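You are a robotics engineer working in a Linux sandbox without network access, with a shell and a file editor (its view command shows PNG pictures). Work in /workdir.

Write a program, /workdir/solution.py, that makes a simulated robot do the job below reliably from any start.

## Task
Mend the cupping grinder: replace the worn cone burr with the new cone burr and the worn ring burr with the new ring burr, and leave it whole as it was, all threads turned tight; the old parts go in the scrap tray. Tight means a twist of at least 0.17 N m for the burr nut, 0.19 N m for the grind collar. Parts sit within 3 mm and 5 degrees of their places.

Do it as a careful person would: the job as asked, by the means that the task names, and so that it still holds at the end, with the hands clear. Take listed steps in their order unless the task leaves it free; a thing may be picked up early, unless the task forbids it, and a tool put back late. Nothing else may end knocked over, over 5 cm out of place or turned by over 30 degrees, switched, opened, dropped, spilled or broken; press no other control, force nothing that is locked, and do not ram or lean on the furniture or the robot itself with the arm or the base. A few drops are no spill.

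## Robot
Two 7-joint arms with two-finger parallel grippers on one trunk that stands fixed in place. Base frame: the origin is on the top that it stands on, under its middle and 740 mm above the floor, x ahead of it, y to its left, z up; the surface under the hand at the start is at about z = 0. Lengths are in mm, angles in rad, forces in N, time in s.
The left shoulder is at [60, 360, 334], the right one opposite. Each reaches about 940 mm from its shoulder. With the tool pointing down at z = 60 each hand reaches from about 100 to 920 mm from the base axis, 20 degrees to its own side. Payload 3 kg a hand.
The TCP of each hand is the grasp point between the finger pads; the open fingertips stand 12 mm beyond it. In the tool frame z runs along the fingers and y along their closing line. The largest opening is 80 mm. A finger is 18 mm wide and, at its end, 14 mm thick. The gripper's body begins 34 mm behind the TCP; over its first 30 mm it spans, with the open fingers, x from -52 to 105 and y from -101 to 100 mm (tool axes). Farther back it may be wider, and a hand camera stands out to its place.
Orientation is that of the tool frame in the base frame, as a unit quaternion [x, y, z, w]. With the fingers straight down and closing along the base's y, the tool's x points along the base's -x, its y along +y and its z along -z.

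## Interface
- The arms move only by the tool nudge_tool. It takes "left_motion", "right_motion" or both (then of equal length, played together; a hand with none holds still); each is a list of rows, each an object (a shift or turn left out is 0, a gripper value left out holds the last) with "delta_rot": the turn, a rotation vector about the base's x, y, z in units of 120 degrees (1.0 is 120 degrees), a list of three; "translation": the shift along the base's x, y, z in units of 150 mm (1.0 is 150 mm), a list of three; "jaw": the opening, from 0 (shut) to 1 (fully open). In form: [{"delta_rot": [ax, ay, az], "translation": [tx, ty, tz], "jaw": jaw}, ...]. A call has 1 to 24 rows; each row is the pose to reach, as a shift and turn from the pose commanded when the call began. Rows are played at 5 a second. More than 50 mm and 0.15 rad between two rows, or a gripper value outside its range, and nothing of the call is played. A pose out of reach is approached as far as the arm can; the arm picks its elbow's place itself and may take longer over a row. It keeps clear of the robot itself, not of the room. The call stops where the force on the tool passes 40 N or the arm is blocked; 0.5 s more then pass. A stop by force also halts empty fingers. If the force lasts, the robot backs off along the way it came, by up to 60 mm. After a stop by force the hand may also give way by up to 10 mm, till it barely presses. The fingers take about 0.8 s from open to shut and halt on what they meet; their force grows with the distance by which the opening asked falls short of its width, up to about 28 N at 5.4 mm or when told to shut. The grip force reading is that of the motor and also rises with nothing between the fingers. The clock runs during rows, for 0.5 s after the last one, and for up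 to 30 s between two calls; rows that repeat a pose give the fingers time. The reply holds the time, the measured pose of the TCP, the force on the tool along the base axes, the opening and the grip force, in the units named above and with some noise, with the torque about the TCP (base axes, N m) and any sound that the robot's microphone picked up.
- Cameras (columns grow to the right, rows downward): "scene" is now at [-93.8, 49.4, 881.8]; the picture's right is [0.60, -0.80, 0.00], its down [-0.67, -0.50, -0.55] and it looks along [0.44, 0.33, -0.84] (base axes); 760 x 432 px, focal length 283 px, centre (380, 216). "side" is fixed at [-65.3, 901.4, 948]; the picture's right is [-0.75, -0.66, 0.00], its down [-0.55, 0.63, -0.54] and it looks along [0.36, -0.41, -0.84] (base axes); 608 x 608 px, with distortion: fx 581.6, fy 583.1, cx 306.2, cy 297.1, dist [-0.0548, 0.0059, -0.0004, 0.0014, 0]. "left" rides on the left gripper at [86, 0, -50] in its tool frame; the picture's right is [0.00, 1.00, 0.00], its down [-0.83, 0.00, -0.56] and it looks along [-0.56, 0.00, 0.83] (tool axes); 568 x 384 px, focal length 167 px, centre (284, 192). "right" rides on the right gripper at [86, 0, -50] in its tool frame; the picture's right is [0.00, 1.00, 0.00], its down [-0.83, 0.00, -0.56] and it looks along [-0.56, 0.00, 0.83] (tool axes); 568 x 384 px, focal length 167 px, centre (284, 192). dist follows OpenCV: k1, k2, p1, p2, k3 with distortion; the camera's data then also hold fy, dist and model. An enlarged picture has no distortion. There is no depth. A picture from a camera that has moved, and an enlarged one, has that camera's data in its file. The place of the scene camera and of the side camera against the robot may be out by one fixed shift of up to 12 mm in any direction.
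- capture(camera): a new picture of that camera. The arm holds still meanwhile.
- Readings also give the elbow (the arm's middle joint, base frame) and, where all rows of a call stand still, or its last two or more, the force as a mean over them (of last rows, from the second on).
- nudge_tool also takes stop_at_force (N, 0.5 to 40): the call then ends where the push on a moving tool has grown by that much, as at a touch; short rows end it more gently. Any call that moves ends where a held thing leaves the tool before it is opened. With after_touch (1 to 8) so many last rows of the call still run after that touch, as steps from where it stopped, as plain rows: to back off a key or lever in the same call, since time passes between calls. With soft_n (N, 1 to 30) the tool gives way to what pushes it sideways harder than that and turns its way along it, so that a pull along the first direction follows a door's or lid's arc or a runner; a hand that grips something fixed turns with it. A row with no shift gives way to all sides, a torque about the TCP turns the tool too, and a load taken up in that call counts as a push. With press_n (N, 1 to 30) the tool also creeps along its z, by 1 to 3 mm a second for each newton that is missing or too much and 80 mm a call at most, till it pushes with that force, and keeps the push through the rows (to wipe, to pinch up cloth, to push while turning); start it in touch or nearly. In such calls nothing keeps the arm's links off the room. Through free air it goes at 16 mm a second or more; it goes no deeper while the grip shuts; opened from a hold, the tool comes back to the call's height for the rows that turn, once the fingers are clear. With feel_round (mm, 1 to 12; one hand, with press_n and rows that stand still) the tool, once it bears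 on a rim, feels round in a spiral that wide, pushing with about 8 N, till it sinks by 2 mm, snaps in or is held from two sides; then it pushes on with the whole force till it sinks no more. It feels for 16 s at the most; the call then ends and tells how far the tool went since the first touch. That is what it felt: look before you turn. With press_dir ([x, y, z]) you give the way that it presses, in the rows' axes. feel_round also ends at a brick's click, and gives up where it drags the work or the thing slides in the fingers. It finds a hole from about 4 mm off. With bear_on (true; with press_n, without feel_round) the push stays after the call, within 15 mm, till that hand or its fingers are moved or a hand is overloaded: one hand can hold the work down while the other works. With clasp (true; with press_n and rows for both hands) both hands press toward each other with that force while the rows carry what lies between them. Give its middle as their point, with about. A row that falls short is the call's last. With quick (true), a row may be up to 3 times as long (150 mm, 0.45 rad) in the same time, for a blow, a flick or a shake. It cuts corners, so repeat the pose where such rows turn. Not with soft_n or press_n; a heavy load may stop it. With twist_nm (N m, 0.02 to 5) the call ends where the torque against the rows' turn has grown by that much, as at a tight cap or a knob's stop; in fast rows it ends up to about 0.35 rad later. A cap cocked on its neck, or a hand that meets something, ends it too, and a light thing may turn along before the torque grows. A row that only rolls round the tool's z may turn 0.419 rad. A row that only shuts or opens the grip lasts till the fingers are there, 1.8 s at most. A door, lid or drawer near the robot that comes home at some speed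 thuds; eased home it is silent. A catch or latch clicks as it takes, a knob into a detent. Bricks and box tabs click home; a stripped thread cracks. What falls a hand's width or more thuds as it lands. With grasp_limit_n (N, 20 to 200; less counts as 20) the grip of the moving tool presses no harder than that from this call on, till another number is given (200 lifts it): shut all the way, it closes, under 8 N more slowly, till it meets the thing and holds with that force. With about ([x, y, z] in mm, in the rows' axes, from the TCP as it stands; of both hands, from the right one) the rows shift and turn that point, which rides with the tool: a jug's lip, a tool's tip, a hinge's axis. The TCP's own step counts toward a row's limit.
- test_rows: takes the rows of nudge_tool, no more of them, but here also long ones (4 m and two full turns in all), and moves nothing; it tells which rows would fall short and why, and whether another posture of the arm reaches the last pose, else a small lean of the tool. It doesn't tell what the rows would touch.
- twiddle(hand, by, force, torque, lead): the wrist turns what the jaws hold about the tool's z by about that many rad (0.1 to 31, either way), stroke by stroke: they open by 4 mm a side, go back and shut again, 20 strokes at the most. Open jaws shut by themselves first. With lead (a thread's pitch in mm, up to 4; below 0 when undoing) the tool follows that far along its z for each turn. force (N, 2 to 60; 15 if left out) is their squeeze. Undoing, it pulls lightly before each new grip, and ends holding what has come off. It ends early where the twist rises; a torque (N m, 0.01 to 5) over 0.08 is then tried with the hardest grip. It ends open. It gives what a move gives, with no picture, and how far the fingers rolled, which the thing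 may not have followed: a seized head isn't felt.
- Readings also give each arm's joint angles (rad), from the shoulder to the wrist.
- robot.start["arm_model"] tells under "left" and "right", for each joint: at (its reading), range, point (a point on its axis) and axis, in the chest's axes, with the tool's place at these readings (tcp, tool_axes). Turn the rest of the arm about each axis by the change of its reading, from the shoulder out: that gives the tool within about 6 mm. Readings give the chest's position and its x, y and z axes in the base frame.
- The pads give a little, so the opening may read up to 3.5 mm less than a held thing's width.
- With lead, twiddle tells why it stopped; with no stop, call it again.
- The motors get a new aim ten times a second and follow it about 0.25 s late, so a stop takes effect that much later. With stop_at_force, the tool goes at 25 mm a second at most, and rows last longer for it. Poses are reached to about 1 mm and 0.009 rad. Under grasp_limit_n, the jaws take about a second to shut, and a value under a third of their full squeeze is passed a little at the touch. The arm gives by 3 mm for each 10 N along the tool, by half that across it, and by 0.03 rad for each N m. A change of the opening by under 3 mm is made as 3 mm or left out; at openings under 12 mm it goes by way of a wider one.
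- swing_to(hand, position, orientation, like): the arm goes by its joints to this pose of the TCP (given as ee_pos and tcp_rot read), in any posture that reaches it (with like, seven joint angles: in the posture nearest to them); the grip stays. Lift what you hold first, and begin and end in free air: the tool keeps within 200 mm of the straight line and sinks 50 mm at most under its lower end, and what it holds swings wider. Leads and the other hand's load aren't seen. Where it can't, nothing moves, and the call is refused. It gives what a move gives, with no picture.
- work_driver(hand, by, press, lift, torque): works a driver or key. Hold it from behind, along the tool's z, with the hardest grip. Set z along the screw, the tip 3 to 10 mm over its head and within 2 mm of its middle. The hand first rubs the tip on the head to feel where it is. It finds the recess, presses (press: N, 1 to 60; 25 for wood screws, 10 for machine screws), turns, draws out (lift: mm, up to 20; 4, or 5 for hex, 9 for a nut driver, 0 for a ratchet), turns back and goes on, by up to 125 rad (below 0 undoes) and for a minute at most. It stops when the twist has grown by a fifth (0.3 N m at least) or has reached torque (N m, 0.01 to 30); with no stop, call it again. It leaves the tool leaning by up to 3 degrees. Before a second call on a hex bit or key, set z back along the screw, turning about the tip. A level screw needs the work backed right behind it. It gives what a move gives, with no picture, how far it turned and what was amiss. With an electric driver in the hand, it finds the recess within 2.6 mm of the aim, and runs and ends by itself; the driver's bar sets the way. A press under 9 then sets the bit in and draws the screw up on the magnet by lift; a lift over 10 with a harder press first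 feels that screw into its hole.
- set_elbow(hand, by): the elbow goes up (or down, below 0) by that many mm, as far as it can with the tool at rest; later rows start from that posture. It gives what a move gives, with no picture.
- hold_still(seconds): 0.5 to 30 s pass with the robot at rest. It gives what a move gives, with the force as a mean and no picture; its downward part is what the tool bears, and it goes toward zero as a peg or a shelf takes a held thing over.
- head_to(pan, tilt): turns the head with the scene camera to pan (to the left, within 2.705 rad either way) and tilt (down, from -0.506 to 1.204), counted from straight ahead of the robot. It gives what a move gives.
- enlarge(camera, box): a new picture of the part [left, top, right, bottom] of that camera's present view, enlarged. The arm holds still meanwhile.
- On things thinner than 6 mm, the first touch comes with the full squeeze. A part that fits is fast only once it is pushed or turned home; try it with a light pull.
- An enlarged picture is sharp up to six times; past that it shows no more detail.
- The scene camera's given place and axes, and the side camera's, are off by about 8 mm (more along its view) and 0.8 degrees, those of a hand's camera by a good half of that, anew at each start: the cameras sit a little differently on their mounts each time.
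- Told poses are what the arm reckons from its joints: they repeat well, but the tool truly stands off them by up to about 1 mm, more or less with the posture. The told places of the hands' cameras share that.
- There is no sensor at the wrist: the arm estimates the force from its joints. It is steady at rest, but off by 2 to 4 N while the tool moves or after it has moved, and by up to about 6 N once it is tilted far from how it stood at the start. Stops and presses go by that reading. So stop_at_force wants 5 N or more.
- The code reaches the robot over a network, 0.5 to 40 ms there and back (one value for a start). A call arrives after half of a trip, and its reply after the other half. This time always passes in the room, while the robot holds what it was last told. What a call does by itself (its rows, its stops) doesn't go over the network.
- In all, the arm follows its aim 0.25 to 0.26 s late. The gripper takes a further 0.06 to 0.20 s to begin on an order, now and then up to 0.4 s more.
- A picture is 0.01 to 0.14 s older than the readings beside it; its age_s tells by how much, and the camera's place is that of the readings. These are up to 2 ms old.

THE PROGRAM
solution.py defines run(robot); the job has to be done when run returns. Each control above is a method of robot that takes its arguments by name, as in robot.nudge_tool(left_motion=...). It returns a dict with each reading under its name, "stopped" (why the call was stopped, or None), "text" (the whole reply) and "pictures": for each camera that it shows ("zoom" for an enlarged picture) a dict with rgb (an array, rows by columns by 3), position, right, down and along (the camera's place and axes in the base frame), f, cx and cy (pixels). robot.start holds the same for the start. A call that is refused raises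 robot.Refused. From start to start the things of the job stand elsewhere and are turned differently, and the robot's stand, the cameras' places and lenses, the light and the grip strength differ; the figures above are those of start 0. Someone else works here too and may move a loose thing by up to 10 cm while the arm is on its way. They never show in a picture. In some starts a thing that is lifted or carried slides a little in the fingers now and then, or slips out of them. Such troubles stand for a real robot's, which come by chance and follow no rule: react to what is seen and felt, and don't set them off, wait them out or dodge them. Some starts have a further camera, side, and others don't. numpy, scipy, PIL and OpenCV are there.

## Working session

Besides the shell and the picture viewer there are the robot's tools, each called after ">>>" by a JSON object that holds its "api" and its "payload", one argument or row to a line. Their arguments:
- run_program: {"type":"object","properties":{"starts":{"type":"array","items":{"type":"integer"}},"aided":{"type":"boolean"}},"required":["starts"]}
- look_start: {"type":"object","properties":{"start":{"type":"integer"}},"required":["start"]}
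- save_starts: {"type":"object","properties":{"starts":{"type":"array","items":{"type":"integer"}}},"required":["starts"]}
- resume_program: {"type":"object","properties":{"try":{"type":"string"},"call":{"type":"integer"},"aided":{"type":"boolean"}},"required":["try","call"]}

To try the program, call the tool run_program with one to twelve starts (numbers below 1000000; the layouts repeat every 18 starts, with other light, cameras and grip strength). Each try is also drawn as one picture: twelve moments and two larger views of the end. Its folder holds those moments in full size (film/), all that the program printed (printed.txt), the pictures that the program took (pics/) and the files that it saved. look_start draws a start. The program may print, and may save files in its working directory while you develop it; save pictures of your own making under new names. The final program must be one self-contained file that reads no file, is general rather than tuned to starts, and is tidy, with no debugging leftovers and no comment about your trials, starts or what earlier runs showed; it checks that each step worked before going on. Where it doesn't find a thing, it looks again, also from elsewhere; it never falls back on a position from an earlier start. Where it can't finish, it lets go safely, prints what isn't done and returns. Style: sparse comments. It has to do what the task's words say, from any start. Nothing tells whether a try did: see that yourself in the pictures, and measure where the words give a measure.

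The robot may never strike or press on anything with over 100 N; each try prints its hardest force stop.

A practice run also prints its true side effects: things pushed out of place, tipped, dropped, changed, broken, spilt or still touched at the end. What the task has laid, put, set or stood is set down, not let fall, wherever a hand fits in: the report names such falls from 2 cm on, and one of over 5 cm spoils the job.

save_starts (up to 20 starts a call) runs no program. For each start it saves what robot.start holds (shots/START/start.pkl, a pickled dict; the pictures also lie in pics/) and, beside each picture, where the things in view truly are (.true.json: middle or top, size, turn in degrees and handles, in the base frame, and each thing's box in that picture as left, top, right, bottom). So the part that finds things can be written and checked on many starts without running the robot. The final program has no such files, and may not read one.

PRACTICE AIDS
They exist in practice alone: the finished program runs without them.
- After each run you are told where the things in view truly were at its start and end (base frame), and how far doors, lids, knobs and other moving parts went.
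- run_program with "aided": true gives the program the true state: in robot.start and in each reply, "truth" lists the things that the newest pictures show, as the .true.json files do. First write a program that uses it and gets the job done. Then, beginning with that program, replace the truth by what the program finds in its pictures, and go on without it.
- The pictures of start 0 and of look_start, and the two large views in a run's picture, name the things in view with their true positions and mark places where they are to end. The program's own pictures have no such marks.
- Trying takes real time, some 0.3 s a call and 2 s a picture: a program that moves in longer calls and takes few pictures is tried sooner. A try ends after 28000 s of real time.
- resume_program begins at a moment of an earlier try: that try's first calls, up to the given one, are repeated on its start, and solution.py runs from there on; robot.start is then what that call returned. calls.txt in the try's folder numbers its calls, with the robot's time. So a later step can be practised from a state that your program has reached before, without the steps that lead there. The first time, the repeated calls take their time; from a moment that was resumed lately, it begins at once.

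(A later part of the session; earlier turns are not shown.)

```bash
cd /workdir; cat dev/aid.py dev/recs.py dev/t_cal.py dev/build.sh dev/smoke.py dev/sub.py
```

```text
import pickle, time, traceback
np.set_printoptions(precision=2, suppress=True, linewidth=200)
OVERRIDE = True
import builtins
LOG = open('log.txt', 'w', buffering=1)
def print(*a): builtins.print(*a, file=LOG)
D = dict(n=0, truth=[], rec=[], known={}, t0=time.time())
PARTS = {p.name: p for p in TAKE_OFF + PUT_ON}
def f1(v): return '[' + ' '.join('%.1f' % x for x in v) + ']'
def f2(v): return '[' + ' '.join('%.2f' % x for x in v) + ']'
_call = Room.call
def call(self, control, **a):
    D['n'] += 1; D['room'] = self
    try: r = _call(self, control, **a)
    except Trouble as e:
        D['n'] -= 1
        if control == 'swing_to':
            arm = [x for x in self.arms if x.name == a['hand']][0]; q = np.linspace(arm.joints, a['like'], 11)
            c = arm.clearance(q, self.obstacles(arm), arm.load(arm.opening))
            print(f"  #{D['n']} REFUSED {arm.name[0]} {f1(arm.position)}->{f1(a['position'])} q={f2(q[0])}->{f2(q[-1])} gap={c.min(1).astype(int).tolist()} ball={c.argmin(1).tolist()} {arm.part and arm.part.name}")
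        else: print(f"  #{D['n']} REFUSED {e}")
        raise
    if 'pictures' in r and r['pictures']:
        D['truth'] = r.get('truth') or []; D['k'] = D.get('k', 0) + 1
        for t in D['truth']: D['known'][t['name']] = t
    if control in ('nudge_tool', 'swing_to'):
        h = a.get('hand') or ('left' if 'left_motion' in a else 'right'); arm = [x for x in self.arms if x.name == h][0]
        extra = [l for l in r['text'].split('\n') if l and not l.startswith(('left_', 'right_', 'chest', 'head pan', 'time', 'left joints', 'right joints', 'stopped in', 'stops so far'))]
        if control == 'swing_to': what = 'swing e=' + f1(arm.position - a['position']) + ' dq=%.2f' % abs(arm.joints - a['like']).max()
        else:
            rows = a[h + '_motion']; x = rows[-1]
            what = f"n{len(rows)} d={f1(np.array(x['translation'])*150)} rz={x['delta_rot'][2]*TURN/3:.2f}" + (f" jaw={x['jaw']*80:.0f}" if 'jaw' in x else '') + ''.join(f' {k}={v}' for k, v in a.items() if 'motion' not in k)
        print(f"  #{D['n']} t={r['time']:.0f} {h[0]} {what} p={f1(arm.position)} yaw={yaw_of(arm.rot):.2f} tilt={angle_between(arm.rot[:,2],-UP):.3f} F={f1(arm.read('contact_force'))} Tz={arm.twist:.2f} o={arm.opening} m={arm.chain.margin(arm.joints):.2f}",
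              'STOP ' + r['stopped'][:90] if r['stopped'] else '', ' | '.join(extra)[:200])
    return r
Room.call = call
_init = View.__init__
def init(self, picture, mount=None, hand=None):
    _init(self, picture, mount, hand); self.n, self.k, self.truth, self.mount = D['n'], D.get('k'), D['truth'], mount
    self.cam = D['room'].active.name if hand is not None else 'scene'
View.__init__ = init
def tr(view, name): return next((t for t in view.truth if t['name'] == name), None)
def rec(kind, view, **k): D['rec'].append(dict(kind=kind, n=view.n, pic=view.k, cam=view.cam, hand=view.hand, mount=view.mount, truth=view.truth, known=dict(D['known']), **k))
def pd(p): return (p.foot.copy(), p.axis.copy(), p.lug.copy())
def say(t): return 'not listed' if t is None else f"{t['centre']} yaw={t['yaw']} tilt={t['tilt']}"
_up = find_upright
def find_upright(view, part, foot, half, *a, **k):
    r = _up(view, part, foot, half, *a, **k); t = tr(view, part.name)
    rec('upright', view, part=part.name, foot=foot.copy(), half=half, a=a, k=k)
    T = at_height(t['centre'], t['centre'][2] - part.height / 2) if t else None
    if r or t: print(f"  V{view.n} {part.name} half={half} got={f1(r.foot) if r else None} truth={say(t)} err={f1(r.foot - T) if r and t else ''}")
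    if not OVERRIDE or D.get('cal'): 
        if r or not OVERRIDE: return r
    if t is None: return None if half > 50 else r
    if abs(T - foot)[:2].max() < half and t['tilt'] < 8 and view.shows(T + part.face * UP, 10):
        return r if r and norm((r.foot - T)[:2]) < 1.2 else Pose(at_height(T, foot[2]))
_lugs = find_lugs
def find_lugs(view, part, pose):
    r = _lugs(view, part, pose); t = tr(view, part.name); rec('lugs', view, part=part.name, pose=pd(pose))
    print(f"  V{view.n} lugs {np.degrees(np.arctan2(r[0].lug[1], r[0].lug[0])) % 180:.0f} k={r[1]:.1f} truth={t and t['yaw'] % 180}")
    return (Pose(pose.foot, pose.axis, heading(np.radians(t['yaw']))), 9) if OVERRIDE and t else r
_held = find_held
def find_held(view, part, pose):
    r = _held(view, part, pose); t = tr(view, part.name); rec('held', view, part=part.name, pose=pd(pose)); R = view.hand[1]
    mid = lambda p: p.foot + p.axis * part.height / 2
    off = (t['centre'] - mid(pose)) if t else np.zeros(3)
    print(f"  V{view.n} held {part.name} moved={f1((mid(r[0]) - mid(pose)) @ R)} tilt={np.degrees(r[0].tilt):.1f} (was {np.degrees(pose.tilt):.1f}) s={r[1]:.2f} truth moved={f1(off @ R)} {say(t)} lug={np.degrees(np.arctan2(pose.lug[1], pose.lug[0])):.0f}")
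    if OVERRIDE: return (pose.moved(np.eye(3), off) if norm(off) > 1.8 else pose), 1
    return r
_slots = find_slots
def find_slots(view, axis):
    r = _slots(view, axis); rec('slots', view, axis=axis); print(f"  V{view.n} slots", r)
    return heading(np.pi / 2) if OVERRIDE else r
_tray = find_tray
def find_tray(view, near, half):
    r = _tray(view, near, half); t = tr(view, 'scrap tray'); rec('tray', view, near=near, half=half)
    if r or t: print(f"  V{view.n} tray", r and (f1(r[0]), round(np.degrees(np.arctan2(r[1][1], r[1][0]))) % 180), t and (t['top'], t['yaw'] % 180))
    if OVERRIDE: return (at_height(t['top'], 0), heading(np.radians(t['yaw']))) if t and view.shows(np.array(t['top']), 30) else None
    return r
_leaf = find_leaflet
def find_leaflet(view, axis):
    r = _leaf(view, axis); t = D['known'].get('grinder leaflet'); rec('leaflet', view, axis=axis)
    print(f"  V{view.n} leaflet", r and (f1(r[0] + 96.5 * r[1]), round(np.degrees(np.arctan2(r[1][1], r[1][0]))) - 90), say(t))
    return r
_mount = solve_mount
def solve_mount(views, part, pose):
    r = _mount(views, part, pose); t = D['known'].get(part.name)
    print(f"  MOUNT {f2(r[0] * [1, 1, 1, 100, 100, 100])} at={f2(r[1].foot)} truth={say(t)} err={r[2]:.2f} views={[v.n for v, _ in views]}")
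    D['rec'].append(dict(kind='mount', ns=[v.n for v, _ in views], part=part.name, mount=r[0], cam=views[0][0].cam, known=dict(D['known'])))
    if OVERRIDE and norm((r[1].foot - t['centre'])[:2]) > 1.2: return r[0], Pose(at_height(t['centre'], pose.foot[2])), r[2]
    return r
def traced(name):
    f = getattr(Job, name)
    def g(self, *a, **k):
        print(f"{name} {[getattr(x, 'name', None) or (f1(x) if isinstance(x, np.ndarray) else '') for x in a]} #{D['n']} real={time.time() - D['t0']:.0f} cpu={time.process_time():.0f}")
        D['cal'] = name == 'calibrate'
        try: return f(self, *a, **k)
        finally: D['cal'] = False
    setattr(Job, name, g)
for _n in ('calibrate', 'search', 'take', 'set_down', 'insert', 'screw_on', 'unscrew', 'remove', 'scrap', 'install', 'recover'): traced(_n)
_persist = Job.persist
def persist(self, step, part):
    r = self.room; k = len(D.setdefault('states', []))
    D['states'].append(dict(n=D['n'], step=step.__name__, part=part.name, start={a: b for a, b in r.robot.start.items()} if not k else None, known=dict(D['known']),
        arms=[(a.mount, a.axis) for a in r.arms], active=r.active.name, room=(r.axis, r.leaflet, r.tray, r.slots, r.clutter.data), poses={p.name: pd(x) for p, x in r.poses.items()}))
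    return _persist(self, step, part)
Job.persist = persist
RESUME = None
def resumed(robot):
    S = pickle.load(open(f'/workdir/runs/{RESUME[0]}/states.pkl', 'rb')); k = [s['n'] for s in S].index(RESUME[1]); s = S[k]
    class First: start = S[0]['start']
    job = Job(First); r = job.room; r.robot = robot; D['room'] = r; D['n'] = s['n']; D['known'] = s['known']; r.call('hold_still', seconds=0.5)
    for a, (a.mount, a.axis) in zip(r.arms, s['arms']):
        if a.mount is not None: a.lens.remount(a.mount)
        if a.name == s['active']: r.active = a
    r.axis, r.leaflet, r.tray, r.slots, c = s['room']; r.clutter = KDTree(c); r.poses = {PARTS[n]: Pose(*x) for n, x in s['poses'].items()}
    steps = [(job.scrap if p.colour == 'rust' else job.remove, p) for p in TAKE_OFF] + [(job.install, p) for p in PUT_ON]
    for step, part in steps[k:RESUME[2]]: job.persist(step, part)
_slips = Job.slips; _resists = Job.resists
def watched(f):
    def g(arm):
        r = f(arm); arm.room.call('capture', camera=arm.name); print('  ', f.__name__, r, say(D['known'].get(arm.part.name))); return r
    return staticmethod(g)
Job.slips = watched(_slips); Job.resists = watched(_resists)
_run = run
def run(robot):
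    try: (resumed if RESUME else _run)(robot); builtins.print('FINISHED', D['n'], 'real', round(time.time() - D['t0']))
    except Exception as e:
        print('TRACE', ' > '.join(f'{x.name}:{x.lineno}' for x in traceback.extract_tb(e.__traceback__))); builtins.print('FAILED', D['n'], repr(e))
    pickle.dump(D['rec'], open('rec.pkl', 'wb')); pickle.dump(D.get('states'), open('states.pkl', 'wb'))
import sys,glob,pickle,os,json
sys.path.insert(0,'/workdir/dev')
from core import *
from v0 import load
np.set_printoptions(precision=2,suppress=True,linewidth=200)
PARTS={p.name:p for p in TAKE_OFF+PUT_ON}
def records(pat,kinds=None):
    for d in sorted(glob.glob('/workdir/runs/'+pat)):
        if not os.path.exists(d+'/rec.pkl'): continue
        files=[f for f in sorted(glob.glob(d+'/pics/*.png'),key=lambda f:int(os.path.basename(f).split('_')[0])) if not os.path.basename(f).startswith('000_')]
        R=pickle.load(open(d+'/rec.pkl','rb')); mounts={r['cam']:r['mount'] for r in R if r['kind']=='mount'}
        for r in R:
            if r['kind']=='mount' or (kinds and r['kind'] not in kinds): continue
            r['run']=os.path.basename(d); r['file']=files[r['pic']-1]; r['cal']=r['mount'] is not None
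            r['mount']=mounts.get(r['cam']); r['t']=next((t for t in r['truth'] if t['name']==r.get('part')),None)
            yield r
def view_of(r): return View(load(r['file']),r['mount'],r['hand'])
def true_pose(r):
    p=PARTS[r['part']]; return Pose(np.array(r['t']['centre'],float)-p.height/2*UP,lug=heading(np.radians(r['t']['yaw'])))
def draw(r,view,sets,box=None,gain=None):
    im=load(r['file'])['rgb'].astype(np.float32)
    if box is not None:
        c,rad=box; u=view.project(c); h=rad*view.scale(c); k=380/(2*h)
    else: u=view.size/2; k=1; h=None
    W,H=(380,380) if h else view.size
    M=np.float32([[k,0,W/2-k*u[0]],[0,k,H/2-k*u[1]]]); im=cv2.warpAffine(im,M,(int(W),int(H)),flags=cv2.INTER_CUBIC)
    im=np.uint8(np.clip(255*(np.clip(im,0,255)/255)**(gain or 0.7),0,255)).copy()
    for pts,col in sets:
        for q in view.project(pts)@M[:,:2].T+M[:,2]: cv2.circle(im,(int(round(q[0]*4)),int(round(q[1]*4))),4,col,-1,cv2.LINE_AA,2)
    cv2.putText(im,f"{r['run'][-2:]} {r['n']}",(3,12),0,0.45,(255,255,0)); return im
def sheet(ims,cols,name='/workdir/pics/m.png'):
    H=max(i.shape[0] for i in ims); W=max(i.shape[1] for i in ims); rows=-(-len(ims)//cols); S=np.zeros((rows*H,cols*W,3),np.uint8)
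    for k,i in enumerate(ims): S[k//cols*H:k//cols*H+i.shape[0],k%cols*W:k%cols*W+i.shape[1]]=i
    cv2.imwrite(name,S[...,::-1])
from recs import *
import time
for d in sorted(glob.glob('/workdir/runs/'+sys.argv[1])):
    A=pickle.load(open(d+'/rec.pkl','rb')); R={r['n']:r for r in records(os.path.basename(d),['upright'])}; out={}
    for m in A:
        if m['kind']!='mount': continue
        p=PARTS[m['part']]; views=[]; t0=time.time(); s=[]
        ns=[n for n in R if R[n]['cam']==m['cam'] and not R[n]['cal'] and R[n]['part']==p.name and R[n]['half']<50]
        for n in ns:
            r=R[n]; v=View(load(r['file']),None,r['hand'])
            P,k=match(v,p,[Pose(r['foot']+z*UP) for z in (-8,-4,0,4,8)],r['half'],(3,3,5,0.02,0.02,0)); s.append(k)
            if k>0.35: views.append((v,P))
        T=np.array(m['known'][p.name]['centre'])
        mount,P,sup=solve_mount(views,p,Pose(R[ns[0]]['foot'])); out[m['cam']]=mount
        print(d[-2:],m['cam'][0],p.name[:6],mount*[1,1,1,100,100,100],(P.foot-T)[:2],np.array(s),np.array(sup),'%.1f'%(time.time()-t0))
    pickle.dump(out,open(d+'/mounts.pkl','wb'))
#!/bin/bash
# build.sh [extra dev files]: src + extras -> solution.py ; src -> dev/core.py
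cd /workdir
python3 - "$@" <<'P'
import sys,glob
t='\n\n\n'.join(open(f).read().strip('\n') for f in sorted(glob.glob('src/*.py')))+'\n'
open('dev/core.py','w').write(t)
open('solution.py','w').write(t+''.join('\n\n'+open('dev/'+f).read() for f in sys.argv[1:]))
P
python3 -m py_compile solution.py
"""Runs solution.py (with its aid) for a few calls on the fake robot, to catch slips of the pen."""
import sys,os,runpy; sys.path.insert(0,'/workdir/dev'); import fake; from fake import *
os.makedirs('/tmp/smoke',exist_ok=True); os.chdir('/tmp/smoke')
n=int(sys.argv[1]); F=Fake(n); r0=F.reply
def truth(): return [dict(name=p.name,centre=(P.foot+P.axis*p.height/2).round().tolist(),yaw=float(np.degrees(np.arctan2(P.lug[1],P.lug[0])).round()),tilt=0) for p,P in F.P.items()]+[dict(name='scrap tray',top=(F.tray[0]+4*UP).tolist(),centre=F.tray[0].tolist(),tilt=0,yaw=float(np.degrees(np.arctan2(F.tray[1][1],F.tray[1][0]))))]
def reply(stopped=None): return {**r0(stopped),'text':'','time':F.t}
F.reply=reply; e0=F.enlarge; c0=F.capture
F.enlarge=lambda camera,box:{**e0(camera,box),'truth':truth()}; F.capture=lambda camera:{**c0(camera),'truth':truth()}
src=open('/workdir/solution.py').read().replace('import pickle, time, traceback','import pickle, time, traceback\nsolve_mount=lambda v,p,q:(np.zeros(6),q,0)\nis_rough=lambda v,c:c[:,1]<-400\nJob.slips=Job.resists=staticmethod(lambda a:True)').replace("if not OVERRIDE or D.get('cal'):","if not OVERRIDE:")
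G={}; import types; m=types.ModuleType('sol'); sys.modules['sol']=m; exec(compile(src,'solution.py','exec'),m.__dict__)
i0=m.Room.__init__
def init(s,r): i0(s,r); F.room=s
m.Room.__init__=init; m.run(F); print(open('log.txt').read()[-300:])
def sub(p,*pairs):
    p='/workdir/'+p; s=open(p).read()
    for a,b in pairs:
        assert s.count(a)==1,(a,s.count(a)); s=s.replace(a,b)
    open(p,'w').write(s)
def between(p,a,b,new):
    p='/workdir/'+p; s=open(p).read(); assert s.count(a)==1,(a,s.count(a)); i=s.index(a); j=s.index(b,i+1) if b else len(s)
    open(p,'w').write(s[:i]+new+s[j:])
```

```bash
cd /workdir; cat dev/fake.py dev/fk.sh dev/v0.py; cat dev/t_lug.py; ls runs/020_start36 runs/020_start36/pics | head -40; du -sh runs
```

```text
"""Kinematic stand-in for the robot: checks logic and planner only."""
import sys,json,glob,pickle,time,traceback
import core
from core import *
np.set_printoptions(precision=1,suppress=True,linewidth=170)
class Fake:
    class Refused(Exception): pass
    def __init__(s,n):
        s.start=pickle.load(open(f'/workdir/shots/{n}/start.pkl','rb')); s.r=dict(s.start); s.t=0; s.calls=0; s.swings=0
        L=[((356,400),(181,697),(368,564),(320,207)),((306,50),(297,242),(221,179),(237,-217)),((306,50),(221,166),(195,332),(295,-187)),((306,50),(124,158),(264,195),(292,-187)),((356,100),(454,126),(311,246),(342,-199)),((356,100),(280,305),(167,455),(392,-239)),((356,0),(250,151),(405,105),(219,-202)),((356,100),(353,357),(371,287),(219,-216)),((306,50),(303,245),(204,256),(191,-250)),((356,0),(235,125),(402,294),(284,-196)),((356,0),(365,124),(230,135),(330,-184)),((356,200),(313,520),(97,481),(414,-77)),((356,0),(414,215),(186,196),(284,-248)),((256,50),(304,398),(72,114),(137,-220)),((356,50),(319,269),(256,200),(356,-227)),((356,100),(238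,259),(215,436),(288,-199)),((306,350),(49,661),(374,550),(249,144)),((306,150),(96,157),(251,315),(247,-153))][n%18]
        G,c,r,t=[at_height(x,0) for x in L]; s.G=G
        T={}
        for f in glob.glob(f'/workdir/shots/{n}/pics/*.true.json'):
            for x in json.load(open(f))['things']: T[x['name']]=x
        lf=T.get('grinder leaflet') or {0:dict(centre=G+[258,35,0],yaw=-98),2:dict(centre=G+[185,-97,0],yaw=-94),4:dict(centre=G+[261,37,0],yaw=-97),12:dict(centre=G+[207,-80,0],yaw=-96)}[n%18]; b=heading(np.radians(lf['yaw']+90))
        s.leaf=(at_height(lf['centre'],0)-96.5*b,b); s.tray=(t,heading(np.radians(T['scrap tray']['yaw'])))
        s.P={p:Pose(G+p.seat*UP,lug=heading(np.pi/2)) for p in TAKE_OFF}; s.P[NEW_CONE]=Pose(c); s.P[NEW_RING]=Pose(r,lug=heading(n*0.7))
        s.ch={h:Chain(s.start['arm_model'][h],np.array(s.start['chest position'])) for h in('left','right')}
        s.q={h:np.array(s.start[h+'_joint angles']) for h in s.ch}; s.held={h:None for h in s.ch}; s.fast={NUT:1,COLLAR:1}
    def pose(s,h): _,_,p,R=s.ch[h].forward(s.q[h]); return p[0],R[0]
    def reply(s,stopped=None):
        s.calls+=1
        for h in s.ch:
            p,R=s.pose(h); s.r.update({h+'_ee_pos':p,h+'_tcp_rot':Rotation.from_matrix(R).as_quat(),h+'_joint angles':s.q[h]})
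            if s.held[h]: s.P[s.held[h][0]]=s.held[h][1].moved(R,p)
        s.r['stopped']=stopped; return dict(s.r)
    def swing_to(s,hand,position,orientation,like):
        s.t+=abs(s.q[hand]-like).max()/0.7+0.8; s.swings+=1; s.q[hand]=np.array(like); return s.reply()
    def capture(s,camera): return {'pictures':s.start['pictures']}
    def head_to(s,pan,tilt): return s.reply()
    def enlarge(s,camera,box):
        s.calls+=1; p=dict(s.start['pictures'][camera]); k=p['rgb'].shape[0]/(box[3]-box[1])
        if camera!='scene':
            c=[a for a in s.room.arms if a.name==camera][0].camera; p.update(position=c.eye,right=c.axes[:,0],down=c.axes[:,1],along=c.axes[:,2])
        p.update(f=p['f']*k,cx=(p['cx']-box[0])*k,cy=(p['cy']-box[1])*k,rgb=p['rgb']*0+100); return {'pictures':{'zoom':p}}
    def nudge_tool(s,left_motion=None,right_motion=None,stop_at_force=None,twist_nm=None):
        h='left' if left_motion else 'right'; rows=left_motion or right_motion; p0,R0=s.pose(h); s.t+=0.5; s.r[h+'_torque']=[0,0,0]
        assert len(rows)<=24; last=np.zeros(3); lastr=np.zeros(3)
        for row in rows:
            s.t+=0.2; d=np.array(row['translation'])*150; rv=np.array(row['delta_rot'])*TURN/3; assert norm(d-last)<=50 and norm(rv-lastr)<0.419
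            p=p0+d; R=Rotation.from_rotvec(rv).as_matrix()@R0; stop=None
            if 'jaw' in row:
                s.t+=0.3; s.r[h+'_opening']=row['jaw']*80; s.held[h]=None
                if row['jaw']==0:
                    for part,P in sorted(s.P.items(),key=lambda x:x[0].width):
                        l=P.moved(R.T,-R.T@p)
                        if norm(P.foot+part.grip*UP-part.wall*R[:,1]-p)<5: s.held[h]=(part,l); s.r[h+'_opening']=part.width
            if s.held[h]:
                part,l=s.held[h]; P=l.moved(R,p); on=norm((P.foot-s.G)[:2])<5; entry=part.seat+(7 if part.pitch else 0); floor=entry if on else 4 if norm(P.foot-s.tray[0])<60 else 0
                if part.pitch and on and s.P[part].foot[2]<entry+0.01 and (abs(rv[2])>1e-6 or s.P[part].foot[2]<entry-0.01):
                    z=s.P[part].foot[2]+(rv-lastr)[2]*part.pitch/TURN
                    if z<part.seat-0.05: z=part.seat; stop=twist_nm and 'twist'; s.r[h+'_torque']=[0,0,0.5]
                    p[2]+=z-P.foot[2]
                elif P.foot[2]<floor: p[2]+=floor-P.foot[2]; stop=stop_at_force and 'force'
            q=s.q[h].copy(); w=s.ch[h].forward(q)[1][6,0]; q[6]+=(rv-lastr)@w
            for _ in range(4):
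                pts,ax,t,Rt=s.ch[h].forward(q); J=np.vstack([np.cross(ax[:,0],t-pts[:,0]).T/200,ax[:,0].T])
                q=np.clip(q+np.linalg.pinv(J)@np.r_[(p-t[0])/200,turn_of(R@Rt[0].T)],s.ch[h].low,s.ch[h].high)
            s.q[h]=q; last,lastr=d,rv; s.reply(); s.calls-=1
            if stop: break
        return s.reply(stop)
def go(n,verbose):
    F=Fake(n)
    def up(view,part,foot,half,*a,**k):
        P=F.P[part]
        if abs(P.foot-foot)[:2].max()<half and view.shows(P.foot+part.face*UP,5): return Pose(at_height(P.foot,foot[2]))
    core.find_upright=up; core.find_lugs=lambda v,part,p:(Pose(p.foot,lug=F.P[part].lug),9)
    core.find_held=lambda v,part,p:(p,1); core.find_slots=lambda v,a:heading(np.pi/2); core.find_leaflet=lambda v,a:F.leaf
    core.find_tray=lambda v,near,half:F.tray if view_has(v,F.tray[0]) else None
    view_has=lambda v,p:v.shows(p+62*heading(np.arange(6))).all()
    core.is_rough=lambda v,c:(c[:,1]<F.G[1]-440)
    Job.slips=staticmethod(lambda arm:True); Job.resists=staticmethod(lambda arm:True)
    core.solve_mount=lambda views,part,pose:(np.zeros(6),pose,0)
    J=Job(F); F.room=J.room; t0=time.process_time(); log=[]
    def wrapm(name):
        f=getattr(J,name)
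        def g(*a,**k):
            r=f(*a,**k); arm=J.room.active
            if name=='survey': log.append(f'survey t={F.t:.0f} ')
            if name=='take': log.append(f'{a[0].name.split()[1]}:{r.name[0]}'+'L'*int(angle_between(r.held.axis,-UP)>.1)+'F'*int(abs(r.joints[4])>1.6))
            if name=='set_down': log.append(str(a[1][:2].astype(int)))
            if verbose: print(name,[getattr(x,'name',x) for x in a],f't={F.t:.0f}',arm.joints)
            return r
        setattr(J,name,g)
    for m in ('survey','take','set_down','insert','screw_on'): wrapm(m)
    try: J.work(); res='OK'
    except Exception as e:
        res=repr(e)
        if verbose or not isinstance(e,Trouble): traceback.print_exc()
    print(n,res,f't={F.t:.0f} calls={F.calls} swings={F.swings} cpu={time.process_time()-t0:.0f}',' '.join(log),flush=True)
if __name__=='__main__':
    for n in sys.argv[1:]: go(int(n),len(sys.argv)==2)
#!/bin/bash
cd /workdir/dev; export OMP_NUM_THREADS=1; python3 fake.py 0 1 2 3 4 5 6 7 8 > /tmp/a.txt 2>&1 & python3 fake.py 9 10 11 12 13 14 15 16 17 > /tmp/b.txt 2>&1; wait; cat /tmp/a.txt /tmp/b.txt | tr -s ' '
import numpy as np, cv2, json, glob
from PIL import Image
from scipy.optimize import least_squares
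from scipy.spatial.transform import Rotation as Rot
np.set_printoptions(precision=2, suppress=True, linewidth=160)
def load(f):
    j=json.load(open(f[:-4]+'.json')); j={k:(np.array(v) if isinstance(v,list) else v) for k,v in j.items()}; j['rgb']=np.array(Image.open(f).convert('RGB')); return j
def cam(p,m):
    R=np.array([p['right'],p['down'],p['along']]).T; R=Rot.from_matrix(R).as_matrix()
    return p['position']+R@m[:3], R@Rot.from_rotvec(m[3:6]/100).as_matrix()
def pr(p,m,X):
    c,R=cam(p,m); d=(X-c)@R; return d[...,:2]/d[...,2:]*p['f']+[p['cx']-.5,p['cy']-.5]
def circ(c,r,z,a): return np.stack([c[0]+r*np.cos(a),c[1]+r*np.sin(a),z+0*a],-1)
def edges(p,m,c,r,z,k):
    a=np.linspace(0,2*np.pi,120,endpoint=False); u=pr(p,m,circ(c,r,z,a)); t=pr(p,m,circ(c,r,z,a+.01))-u; n=t[:,::-1]*[1,-1]; n/=np.linalg.norm(n,axis=1)[:,None]
    s=np.arange(-k,k+.1,.5); P=(u[:,None]+s[None,:,None]*n[:,None]).astype(np.float32)
    im=cv2.GaussianBlur(p['rgb'].astype(np.float32),(0,0),1); v=cv2.remap(im,P[...,0],P[...,1],cv2.INTER_LINEAR,borderValue=(np.nan,)*3)
    g=np.nan_to_num(np.linalg.norm(np.gradient(v,axis=1),axis=2)); i=g.argmax(1); ok=(g.max(1)>2.0)&(i>0)&(i<len(s)-1)
    return a[ok],P[np.arange(120),i][ok],n[ok]
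from recs import *
M=pickle.load(open('dev/mounts.pkl','rb'))
ims=[]
R=[r for r in records('020_*',['lugs']) if r['t']]
new=[r for r in R if 'new' in r['part']]; old=[r for r in R if 'worn' in r['part']]
print(len(new),len(old))
for r in new[:6]+old[:2]:
    v=view_of(r); p=PARTS[r['part']]; P=true_pose(r); P=fit(v,p,P,(2,2,0,0,0,0))[0]
    c=np.array([(22,-4,11),(25,-4,11),(25,4,11),(22,4,11),(25,-4,5),(25,4,5)],float); c=np.concatenate([c,c*[-1,-1,1]])
    X=c@P.frame.T+P.foot
    side=min((1,-1),key=lambda s:norm(P.foot+s*24*P.lug-v.eye))
    im=draw(r,v,[],(P.foot+side*22*P.lug+9*UP,15),1).astype(float); im=np.uint8(np.clip((im-np.percentile(im[20:],1))/(np.percentile(im[20:],99)-np.percentile(im[20:],1))*255,0,255))
    ov=draw(r,v,[(X,(0,255,0))],(P.foot+side*22*P.lug+9*UP,15),1); g=(ov[...,1].astype(int)-ov[...,0])>60; im[g]=(0,255,0); ims.append(im)
sheet(ims,4)
runs/020_start36:
calls.txt
film
film.png
log.txt
mounts.pkl
pics
printed.txt
rec.pkl
solution.py
states.pkl

runs/020_start36/pics:
000_left.json
000_left.png
000_right.json
000_right.png
000_scene.json
000_scene.png
000_side.json
000_side.png
008_scene.json
008_scene.png
009_zoom.json
009_zoom.png
012_zoom.json
012_zoom.png
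015_zoom.json
015_zoom.png
017_zoom.json
017_zoom.png
020_zoom.json
020_zoom.png
022_zoom.json
022_zoom.png
024_zoom.json
024_zoom.png
026_zoom.json
026_zoom.png
027_zoom.json
953M	runs
```

```bash
cd /workdir; cat dev/t_ba.py; time python3 dev/t_cal.py '020*'; grep -h MOUNT runs/020*/log.txt | cut -c1-170
```

```text
from recs import *
import scipy.sparse as sp, scipy.sparse.linalg as sl
kind=lambda n:n.replace('new ','').replace('worn ','')
RIMS={'cone burr':[(9,22),(4.3,22),(14,1.5),(9,10),(14,0)],'ring burr':[(21.5,22),(16.6,22),(21.5,0.3)],'burr nut':[(10.5,14),(4.3,14),(10.8,0)],
'grind collar':[(28.4,41),(21.8,41),(20,39.4),(28.7,0)],'bean hopper':[(44,84),(41.5,84),(44,56),(16,31),(18.5,0),(41.5,57)],'hopper lid':[(46,10),(11,10),(10,28),(11,27),(46,7)]}
RIMS={k:np.array(v,float) for k,v in RIMS.items()}
R=[r for r in records('020_*',['upright']) if r['t'] and r['half']<=45 and r['mount'] is not None and r['t']['tilt']<1]
print(len(R))
V=[view_of(r) for r in R]
idx={}
def slot(key,n): 
    if key not in idx: idx[key]=np.arange(n)+sum(len(v) for v in idx.values())
    return idx[key]
for r in R:
    k=kind(r['part']); P=true_pose(r); r['P']=P
    r['i']=np.concatenate([slot((r['run'],r['cam']),6),slot((r['run'],r['n']),3),slot(('z',k,P.foot[2]>100),1),slot(k,2*len(RIMS[k]))])
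N=sum(len(v) for v in idx.values()); x=np.zeros(N); sig=np.zeros(N)
for key,i in idx.items():
    sig[i]=2 if isinstance(key,str) else (1.0 if key[2] else 0.6) if key[0]=='z' else [1,1,1,.004,.004,.004] if isinstance(key[1],str) else [.6,.6,.35]
    if not isinstance(key,str) and key[0]=='z' and not key[2]: sig[i]=0.01
def pts(r,v,y,j,a):
    v.remount(r['mount']+y[:6]); d=RIMS[kind(r['part'])]+y[10:].reshape(-1,2)
    return r['P'].foot+y[6:9]+y[9]*UP+d[j,:1]*heading(a)+d[j,1:]*UP
for it,reach in enumerate((1.5,1.0,0.6,0.45,0.4)):
    rows=[];rhs=[];stat={}
    for r,v in zip(R,V):
        p=PARTS[r['part']]; k=kind(r['part']); y=x[r['i']]; n=len(RIMS[k]); j=np.repeat(np.arange(n),48); a=np.tile(np.arange(48)*TURN/48,n)
        X=pts(r,v,y,j,a); P0=Pose(r['P'].foot+y[6:9]+y[9]*UP); L=RIMS[k][j,:1]*heading(a)+RIMS[k][j,1:]*UP
        eye=v.eye-P0.foot; steps=np.geomspace(0.8,2*p.radius+p.height,70)
        ok=~p.contains(L[:,None]+steps[:,None]*unit(eye-L)[:,None]).any(1)&v.shows(X,4)&~v.behind_fingers(X)
        if P0.foot[2]>100 and k in('cone burr','ring burr','bean hopper'): ok&=RIMS[k][j,1]>(11 if k=='ring burr' else 5 if k=='cone burr' else 20)
        j,a,X=j[ok],a[ok],X[ok]
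        if len(j)<10: continue
        s=v.scale(X[0]); T,nrm,clear=v.edges(X,heading(a+np.pi/2),max(reach*s,1.2)); u=v.project(X); miss=dot(T-u,nrm)/s
        J=np.column_stack([dot(v.project(pts(r,v,y+1e-5*e,j,a))-u,nrm)/s*1e5 if 0 else dot((lambda Y:v.project(Y))(pts(r,v,y+1e-5*e,j,a))-u,nrm)/s*1e5 for e in np.eye(len(y))])
        w=np.sqrt(clear/(1+(miss/(0.3*reach))**2))/0.5
        rows.append(sp.csr_matrix(((J*w[:,None]).ravel(),(np.repeat(np.arange(len(j)),len(y)),np.tile(r['i'],len(j)))),shape=(len(j),N))); rhs.append(miss*w)
        for q in range(n): stat.setdefault((r['part'],q),[]).extend((clear&(abs(miss)<0.25))[j==q])
    A=sp.vstack(rows); b=np.concatenate(rhs); H=(A.T@A+sp.diags(sig**-2)).tocsc(); x+=sl.spsolve(H,A.T@b-x/sig**2)
for k in RIMS:
    print(k,[tuple(np.round(d,2).tolist()) for d in RIMS[k]+x[idx[k]].reshape(-1,2)],'seat',x[idx[('z',k,True)]] if ('z',k,True) in idx else '')
    for n in PARTS:
        if kind(n)==k and (n,0) in stat: print('    ',n,[(round(float(np.mean(stat[n,q])),2),len(stat[n,q])) for q in range(len(RIMS[k])) if stat[n,q]])
M=np.array([x[i] for k,i in idx.items() if not isinstance(k,str) and k[0]!='z' and isinstance(k[1],str)])*[1,1,1,100,100,100]; print('mount change',M.mean(0),M.std(0))
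D=np.array([x[i] for k,i in idx.items() if not isinstance(k,str) and k[0]!='z' and not isinstance(k[1],str)]); print('view',D.mean(0),D.std(0))
pickle.dump({k:R0['mount']+x[idx[k]] for R0 in R for k in [(R0['run'],R0['cam'])]},open('dev/mounts.pkl','wb'))
36 l hopper [ 3.    1.68  2.77  0.21  1.58 -1.51] [0.42 0.66] [0.86 0.89 0.9  0.89 0.87 0.89] [0.85 0.89 0.89 0.87 0.85 0.89] 0.9
36 r bean h [ 5.58  2.54  4.9  -0.43 -0.37  0.06] [0.25 0.45] [0.6  0.64 0.69 0.82 0.77 0.66] [0.58 0.63 0.65 0.76 0.74 0.64] 1.2
38 l hopper [-6.43 -0.92  5.94 -0.18  5.05 -7.14] [-0.66 -0.53] [0.88 0.92 0.89 0.89 0.94 0.88] [0.88 0.89 0.88 0.88 0.93 0.88] 0.9
38 r hopper [ 5.61  3.15 14.   -0.26 -5.63  7.64] [-0.45  0.63] [0.85 0.87 0.91 0.89 0.87 0.88] [0.77 0.84 0.78 0.81 0.81 0.76] 0.9
40 l hopper [-10.2   -3.39  -0.94   0.09   0.77  -1.  ] [ 0.15 -0.12] [0.87 0.86 0.85 0.9  0.93 0.88] [0.86 0.85 0.84 0.89 0.93 0.87] 0.8
40 r hopper [-1.81 -6.48 -0.34 -0.45 -0.42  0.02] [-0.54  0.28] [0.84 0.89 0.87 0.88 0.89 0.86] [0.84 0.88 0.86 0.88 0.88 0.86] 0.9
41 l hopper [-4.57  2.78 16.33  0.01  3.76 -5.58] [ 1.11 -0.66] [0.87 0.91 0.91 0.9  0.91 0.88] [0.87 0.88 0.89 0.86 0.9  0.87] 0.9
41 r hopper [ 7.18 -1.1  -4.73 -0.13 -2.05  2.28] [-0.07 -0.89] [0.87 0.93 0.89 0.88 0.93 0.88] [0.87 0.92 0.89 0.86 0.92 0.87] 0.9
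42 l hopper [-3.04 -4.03 -7.89  0.06  0.1  -1.86] [0.22 0.05] [0.85 0.88 0.88 0.88 0.91 0.86] [0.85 0.88 0.88 0.87 0.89 0.86] 0.9
42 r hopper [ 2.72 -1.77 -2.25  0.2  -0.05 -0.36] [-0.44  0.55] [0.87 0.92 0.89 0.88 0.9  0.86] [0.86 0.91 0.89 0.86 0.9  0.86] 0.8
44 l hopper [-7.53 -0.34  4.47 -0.32  1.28 -2.12] [-0.08  0.71] [0.87 0.88 0.89 0.91 0.93 0.89] [0.86 0.86 0.88 0.91 0.91 0.89] 0.8
44 r hopper [-2.65 -0.8  -1.35 -0.23  0.96 -0.6 ] [ 0.46 -0.3 ] [0.85 0.92 0.89 0.89 0.9  0.89] [0.83 0.9  0.88 0.89 0.89 0.89] 0.9
47 l hopper [ 1.88  0.   -2.48  0.86 -2.05  3.01] [ 1.09 -0.11] [0.87 0.9  0.89 0.88 0.93 0.88] [0.87 0.9  0.88 0.88 0.93 0.88] 0.9
47 r hopper [-4.03  2.97 -1.39 -0.12  0.35  0.53] [-0.32 -0.35] [0.8  0.83 0.86 0.9  0.83 0.87] [0.8  0.81 0.84 0.87 0.83 0.85] 0.9
49 l hopper [ 0.11 -0.8  -2.62  0.32  2.3  -2.3 ] [-0.22  0.46] [0.86 0.89 0.9  0.88 0.92 0.85] [0.83 0.89 0.89 0.87 0.91 0.84] 0.9
49 r hopper [-3.62 -2.18 -1.21 -0.89  1.19 -2.37] [ 0.42 -0.39] [0.85 0.89 0.88 0.89 0.89 0.87] [0.83 0.89 0.85 0.87 0.87 0.87] 0.9
50 l hopper [ 2.33 -1.15  0.12  1.21 -3.22  5.36] [-1.09 -0.78] [0.88 0.9  0.88 0.87 0.92 0.88] [0.88 0.89 0.84 0.86 0.88 0.88] 0.9
50 r hopper [-11.29   1.19   1.19   0.36   7.19 -11.41] [0.09 0.37] [0.84 0.85 0.87 0.85 0.89 0.88] [0.79 0.79 0.59 0.74 0.77 0.8 ] 0.9
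51 l hopper [-4.45  1.41 10.26 -0.37  1.42 -3.05] [-0.26  0.64] [0.88 0.92 0.89 0.92 0.92 0.89] [0.88 0.91 0.88 0.91 0.91 0.89] 0.8
51 r hopper [ 0.58  4.15 -0.97  0.52 -1.73  2.81] [0.3 0.8] [0.84 0.82 0.87 0.89 0.83 0.88] [0.83 0.81 0.85 0.89 0.83 0.87] 0.9
52 r hopper [-3.62  0.88  1.65  0.13 -0.28 -0.04] [-0.28  0.44] [0.88 0.87 0.88 0.89 0.83 0.89] [0.86 0.85 0.87 0.88 0.82 0.88] 0.8
52 l new co [-1.03 -5.58  7.72  0.42  1.83 -1.16] [-1.04 -0.34] [0.86 0.9  0.9  0.88 0.83 0.9 ] [0.85 0.88 0.9  0.87 0.82 0.9 ] 0.7
53 l hopper [ 2.69 -2.51 -0.65  0.09  0.51 -0.2 ] [-1.4  -0.05] [0.87 0.91 0.88 0.88 0.93 0.88] [0.84 0.87 0.85 0.87 0.91 0.87] 0.9
53 r hopper [ 11.23   0.86  12.53   0.48 -14.85  20.65] [-0.53 -0.61] [0.88 0.92 0.89 0.91 0.92 0.91] [0.84 0.9  0.81 0.88 0.88 0.89] 0.9
  MOUNT [3.59 1.35 2.62 0.07 1.18 -0.88] at=[356.41 400.71 231.00] truth=[356.0, 400.0, 245.0] yaw=-90.0 tilt=0 err=0.47 views=[10, 12, 14, 16, 18, 20]
  MOUNT [7.72 2.52 6.22 0.11 -2.51 1.82] at=[356.29 399.99 154.00] truth=[356.0, 400.0, 196.0] yaw=-90.0 tilt=0 err=1.32 views=[55, 57, 59, 61, 63, 69]
  MOUNT [-0.89 -1.52 5.62 -0.34 1.35 -1.91] at=[305.31 49.45 231.00] truth=[306.0, 50.0, 245.0] yaw=-90.0 tilt=0 err=0.41 views=[11, 13, 15, 17, 19, 21]
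  MOUNT [-0.57 4.25 4.45 1.87 -0.34 -0.09] at=[305.59 50.58 231.00] truth=[306.0, 50.0, 245.0] yaw=-90.0 tilt=0 err=1.10 views=[26, 28, 30, 32, 34, 36]
  MOUNT [-10.50 -3.63 -1.13 -0.00 0.94 -1.19] at=[356.12 99.87 231.00] truth=[356.0, 100.0, 245.0] yaw=-90.0 tilt=0 err=0.45 views=[11, 13, 15, 17, 19, 21]
  MOUNT [-2.22 -6.76 -0.50 -0.58 -0.17 -0.29] at=[355.45 100.32 231.00] truth=[356.0, 100.0, 245.0] yaw=-90.0 tilt=0 err=0.45 views=[27, 29, 31, 33, 35, 37]
  MOUNT [0.34 -4.50 5.87 -2.81 -0.11 0.08] at=[355.91 100.20 231.00] truth=[356.0, 100.0, 245.0] yaw=-90.0 tilt=0 err=1.41 views=[10, 12, 14, 16, 18, 20]
  MOUNT [6.25 -1.45 -4.97 -0.24 -1.49 1.48] at=[355.92 99.13 231.00] truth=[356.0, 100.0, 245.0] yaw=-90.0 tilt=0 err=0.47 views=[26, 28, 30, 32, 34, 36]
  MOUNT [-3.34 -4.34 -8.04 -0.07 0.26 -2.02] at=[356.21 0.09 231.00] truth=[356.0, 0.0, 245.0] yaw=-90.0 tilt=0 err=0.46 views=[10, 12, 14, 16, 18, 20]
  MOUNT [2.37 -2.11 -2.42 0.06 0.16 -0.63] at=[355.54 0.59 231.00] truth=[356.0, 0.0, 245.0] yaw=-90.0 tilt=0 err=0.40 views=[25, 27, 29, 31, 33, 35]
  MOUNT [-7.05 -0.60 4.24 -0.40 0.93 -1.60] at=[305.89 50.70 231.00] truth=[306.0, 50.0, 245.0] yaw=-90.0 tilt=0 err=0.52 views=[10, 12, 14, 16, 18, 20]
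  MOUNT [-2.43 -1.14 -1.57 -0.36 0.79 -0.27] at=[306.45 49.71 231.00] truth=[306.0, 50.0, 245.0] yaw=-90.0 tilt=0 err=0.50 views=[25, 27, 29, 31, 33, 35]
  MOUNT [-0.16 -0.46 -2.67 0.66 -0.75 1.13] at=[357.06 199.88 231.00] truth=[356.0, 200.0, 245.0] yaw=-90.0 tilt=0 err=0.47 views=[11, 13, 15, 17, 19, 21]
  MOUNT [-4.46 2.81 -1.59 -0.15 0.62 0.23] at=[355.67 199.67 231.00] truth=[356.0, 200.0, 245.0] yaw=-90.0 tilt=0 err=0.60 views=[28, 30, 32, 34, 36, 38]
  MOUNT [0.16 -0.93 -2.82 0.29 2.26 -2.19] at=[255.73 50.43 231.00] truth=[256.0, 50.0, 245.0] yaw=-90.0 tilt=0 err=0.59 views=[11, 13, 15, 17, 19, 21]
  MOUNT [-2.67 -2.58 -1.40 -1.02 0.57 -1.41] at=[256.42 49.62 231.00] truth=[256.0, 50.0, 245.0] yaw=-90.0 tilt=0 err=0.50 views=[28, 30, 32, 34, 36, 38]
  MOUNT [0.95 -1.66 -0.04 1.00 -2.35 4.16] at=[354.93 49.24 231.00] truth=[356.0, 50.0, 245.0] yaw=-90.0 tilt=0 err=0.51 views=[11, 13, 15, 17, 19, 21]
  MOUNT [-0.22 -0.05 -0.39 0.08 -0.12 -0.58] at=[356.01 50.33 231.00] truth=[356.0, 50.0, 245.0] yaw=-90.0 tilt=0 err=0.61 views=[26, 28, 30, 32, 34, 36]
  MOUNT [-1.51 0.67 10.25 -0.63 -0.69 -0.04] at=[355.83 100.65 231.00] truth=[356.0, 100.0, 245.0] yaw=-90.0 tilt=0 err=0.42 views=[11, 13, 15, 17, 19, 21]
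  MOUNT [-0.18 3.83 -1.18 0.40 -1.25 2.23] at=[356.31 100.81 231.00] truth=[356.0, 100.0, 245.0] yaw=-90.0 tilt=0 err=0.53 views=[27, 29, 31, 33, 35, 37]
  MOUNT [-3.86 0.19 1.46 -0.16 -0.11 -0.19] at=[305.73 350.50 231.00] truth=[306.0, 350.0, 245.0] yaw=-90.0 tilt=0 err=0.63 views=[13, 16, 20, 22, 25, 28]
  MOUNT [-0.94 -5.14 8.52 0.67 1.78 -1.13] at=[48.96 660.65 0.00] truth=[50.0, 661.0, 11.0] yaw=-1.0 tilt=0 err=0.51 views=[254, 256, 258, 260, 263, 265]
  MOUNT [2.55 -2.92 -0.81 -0.08 0.58 -0.28] at=[304.58 150.00 231.00] truth=[306.0, 150.0, 245.0] yaw=-90.0 tilt=0 err=0.45 views=[11, 13, 15, 17, 19, 21]
  MOUNT [-0.70 1.10 -0.32 0.40 0.26 -0.02] at=[306.21 149.82 231.00] truth=[306.0, 150.0, 245.0] yaw=-90.0 tilt=0 err=1.55 views=[28, 30, 32, 34, 36, 38]
real	0m21.536s
user	0m29.218s
sys	0m0.168s
```

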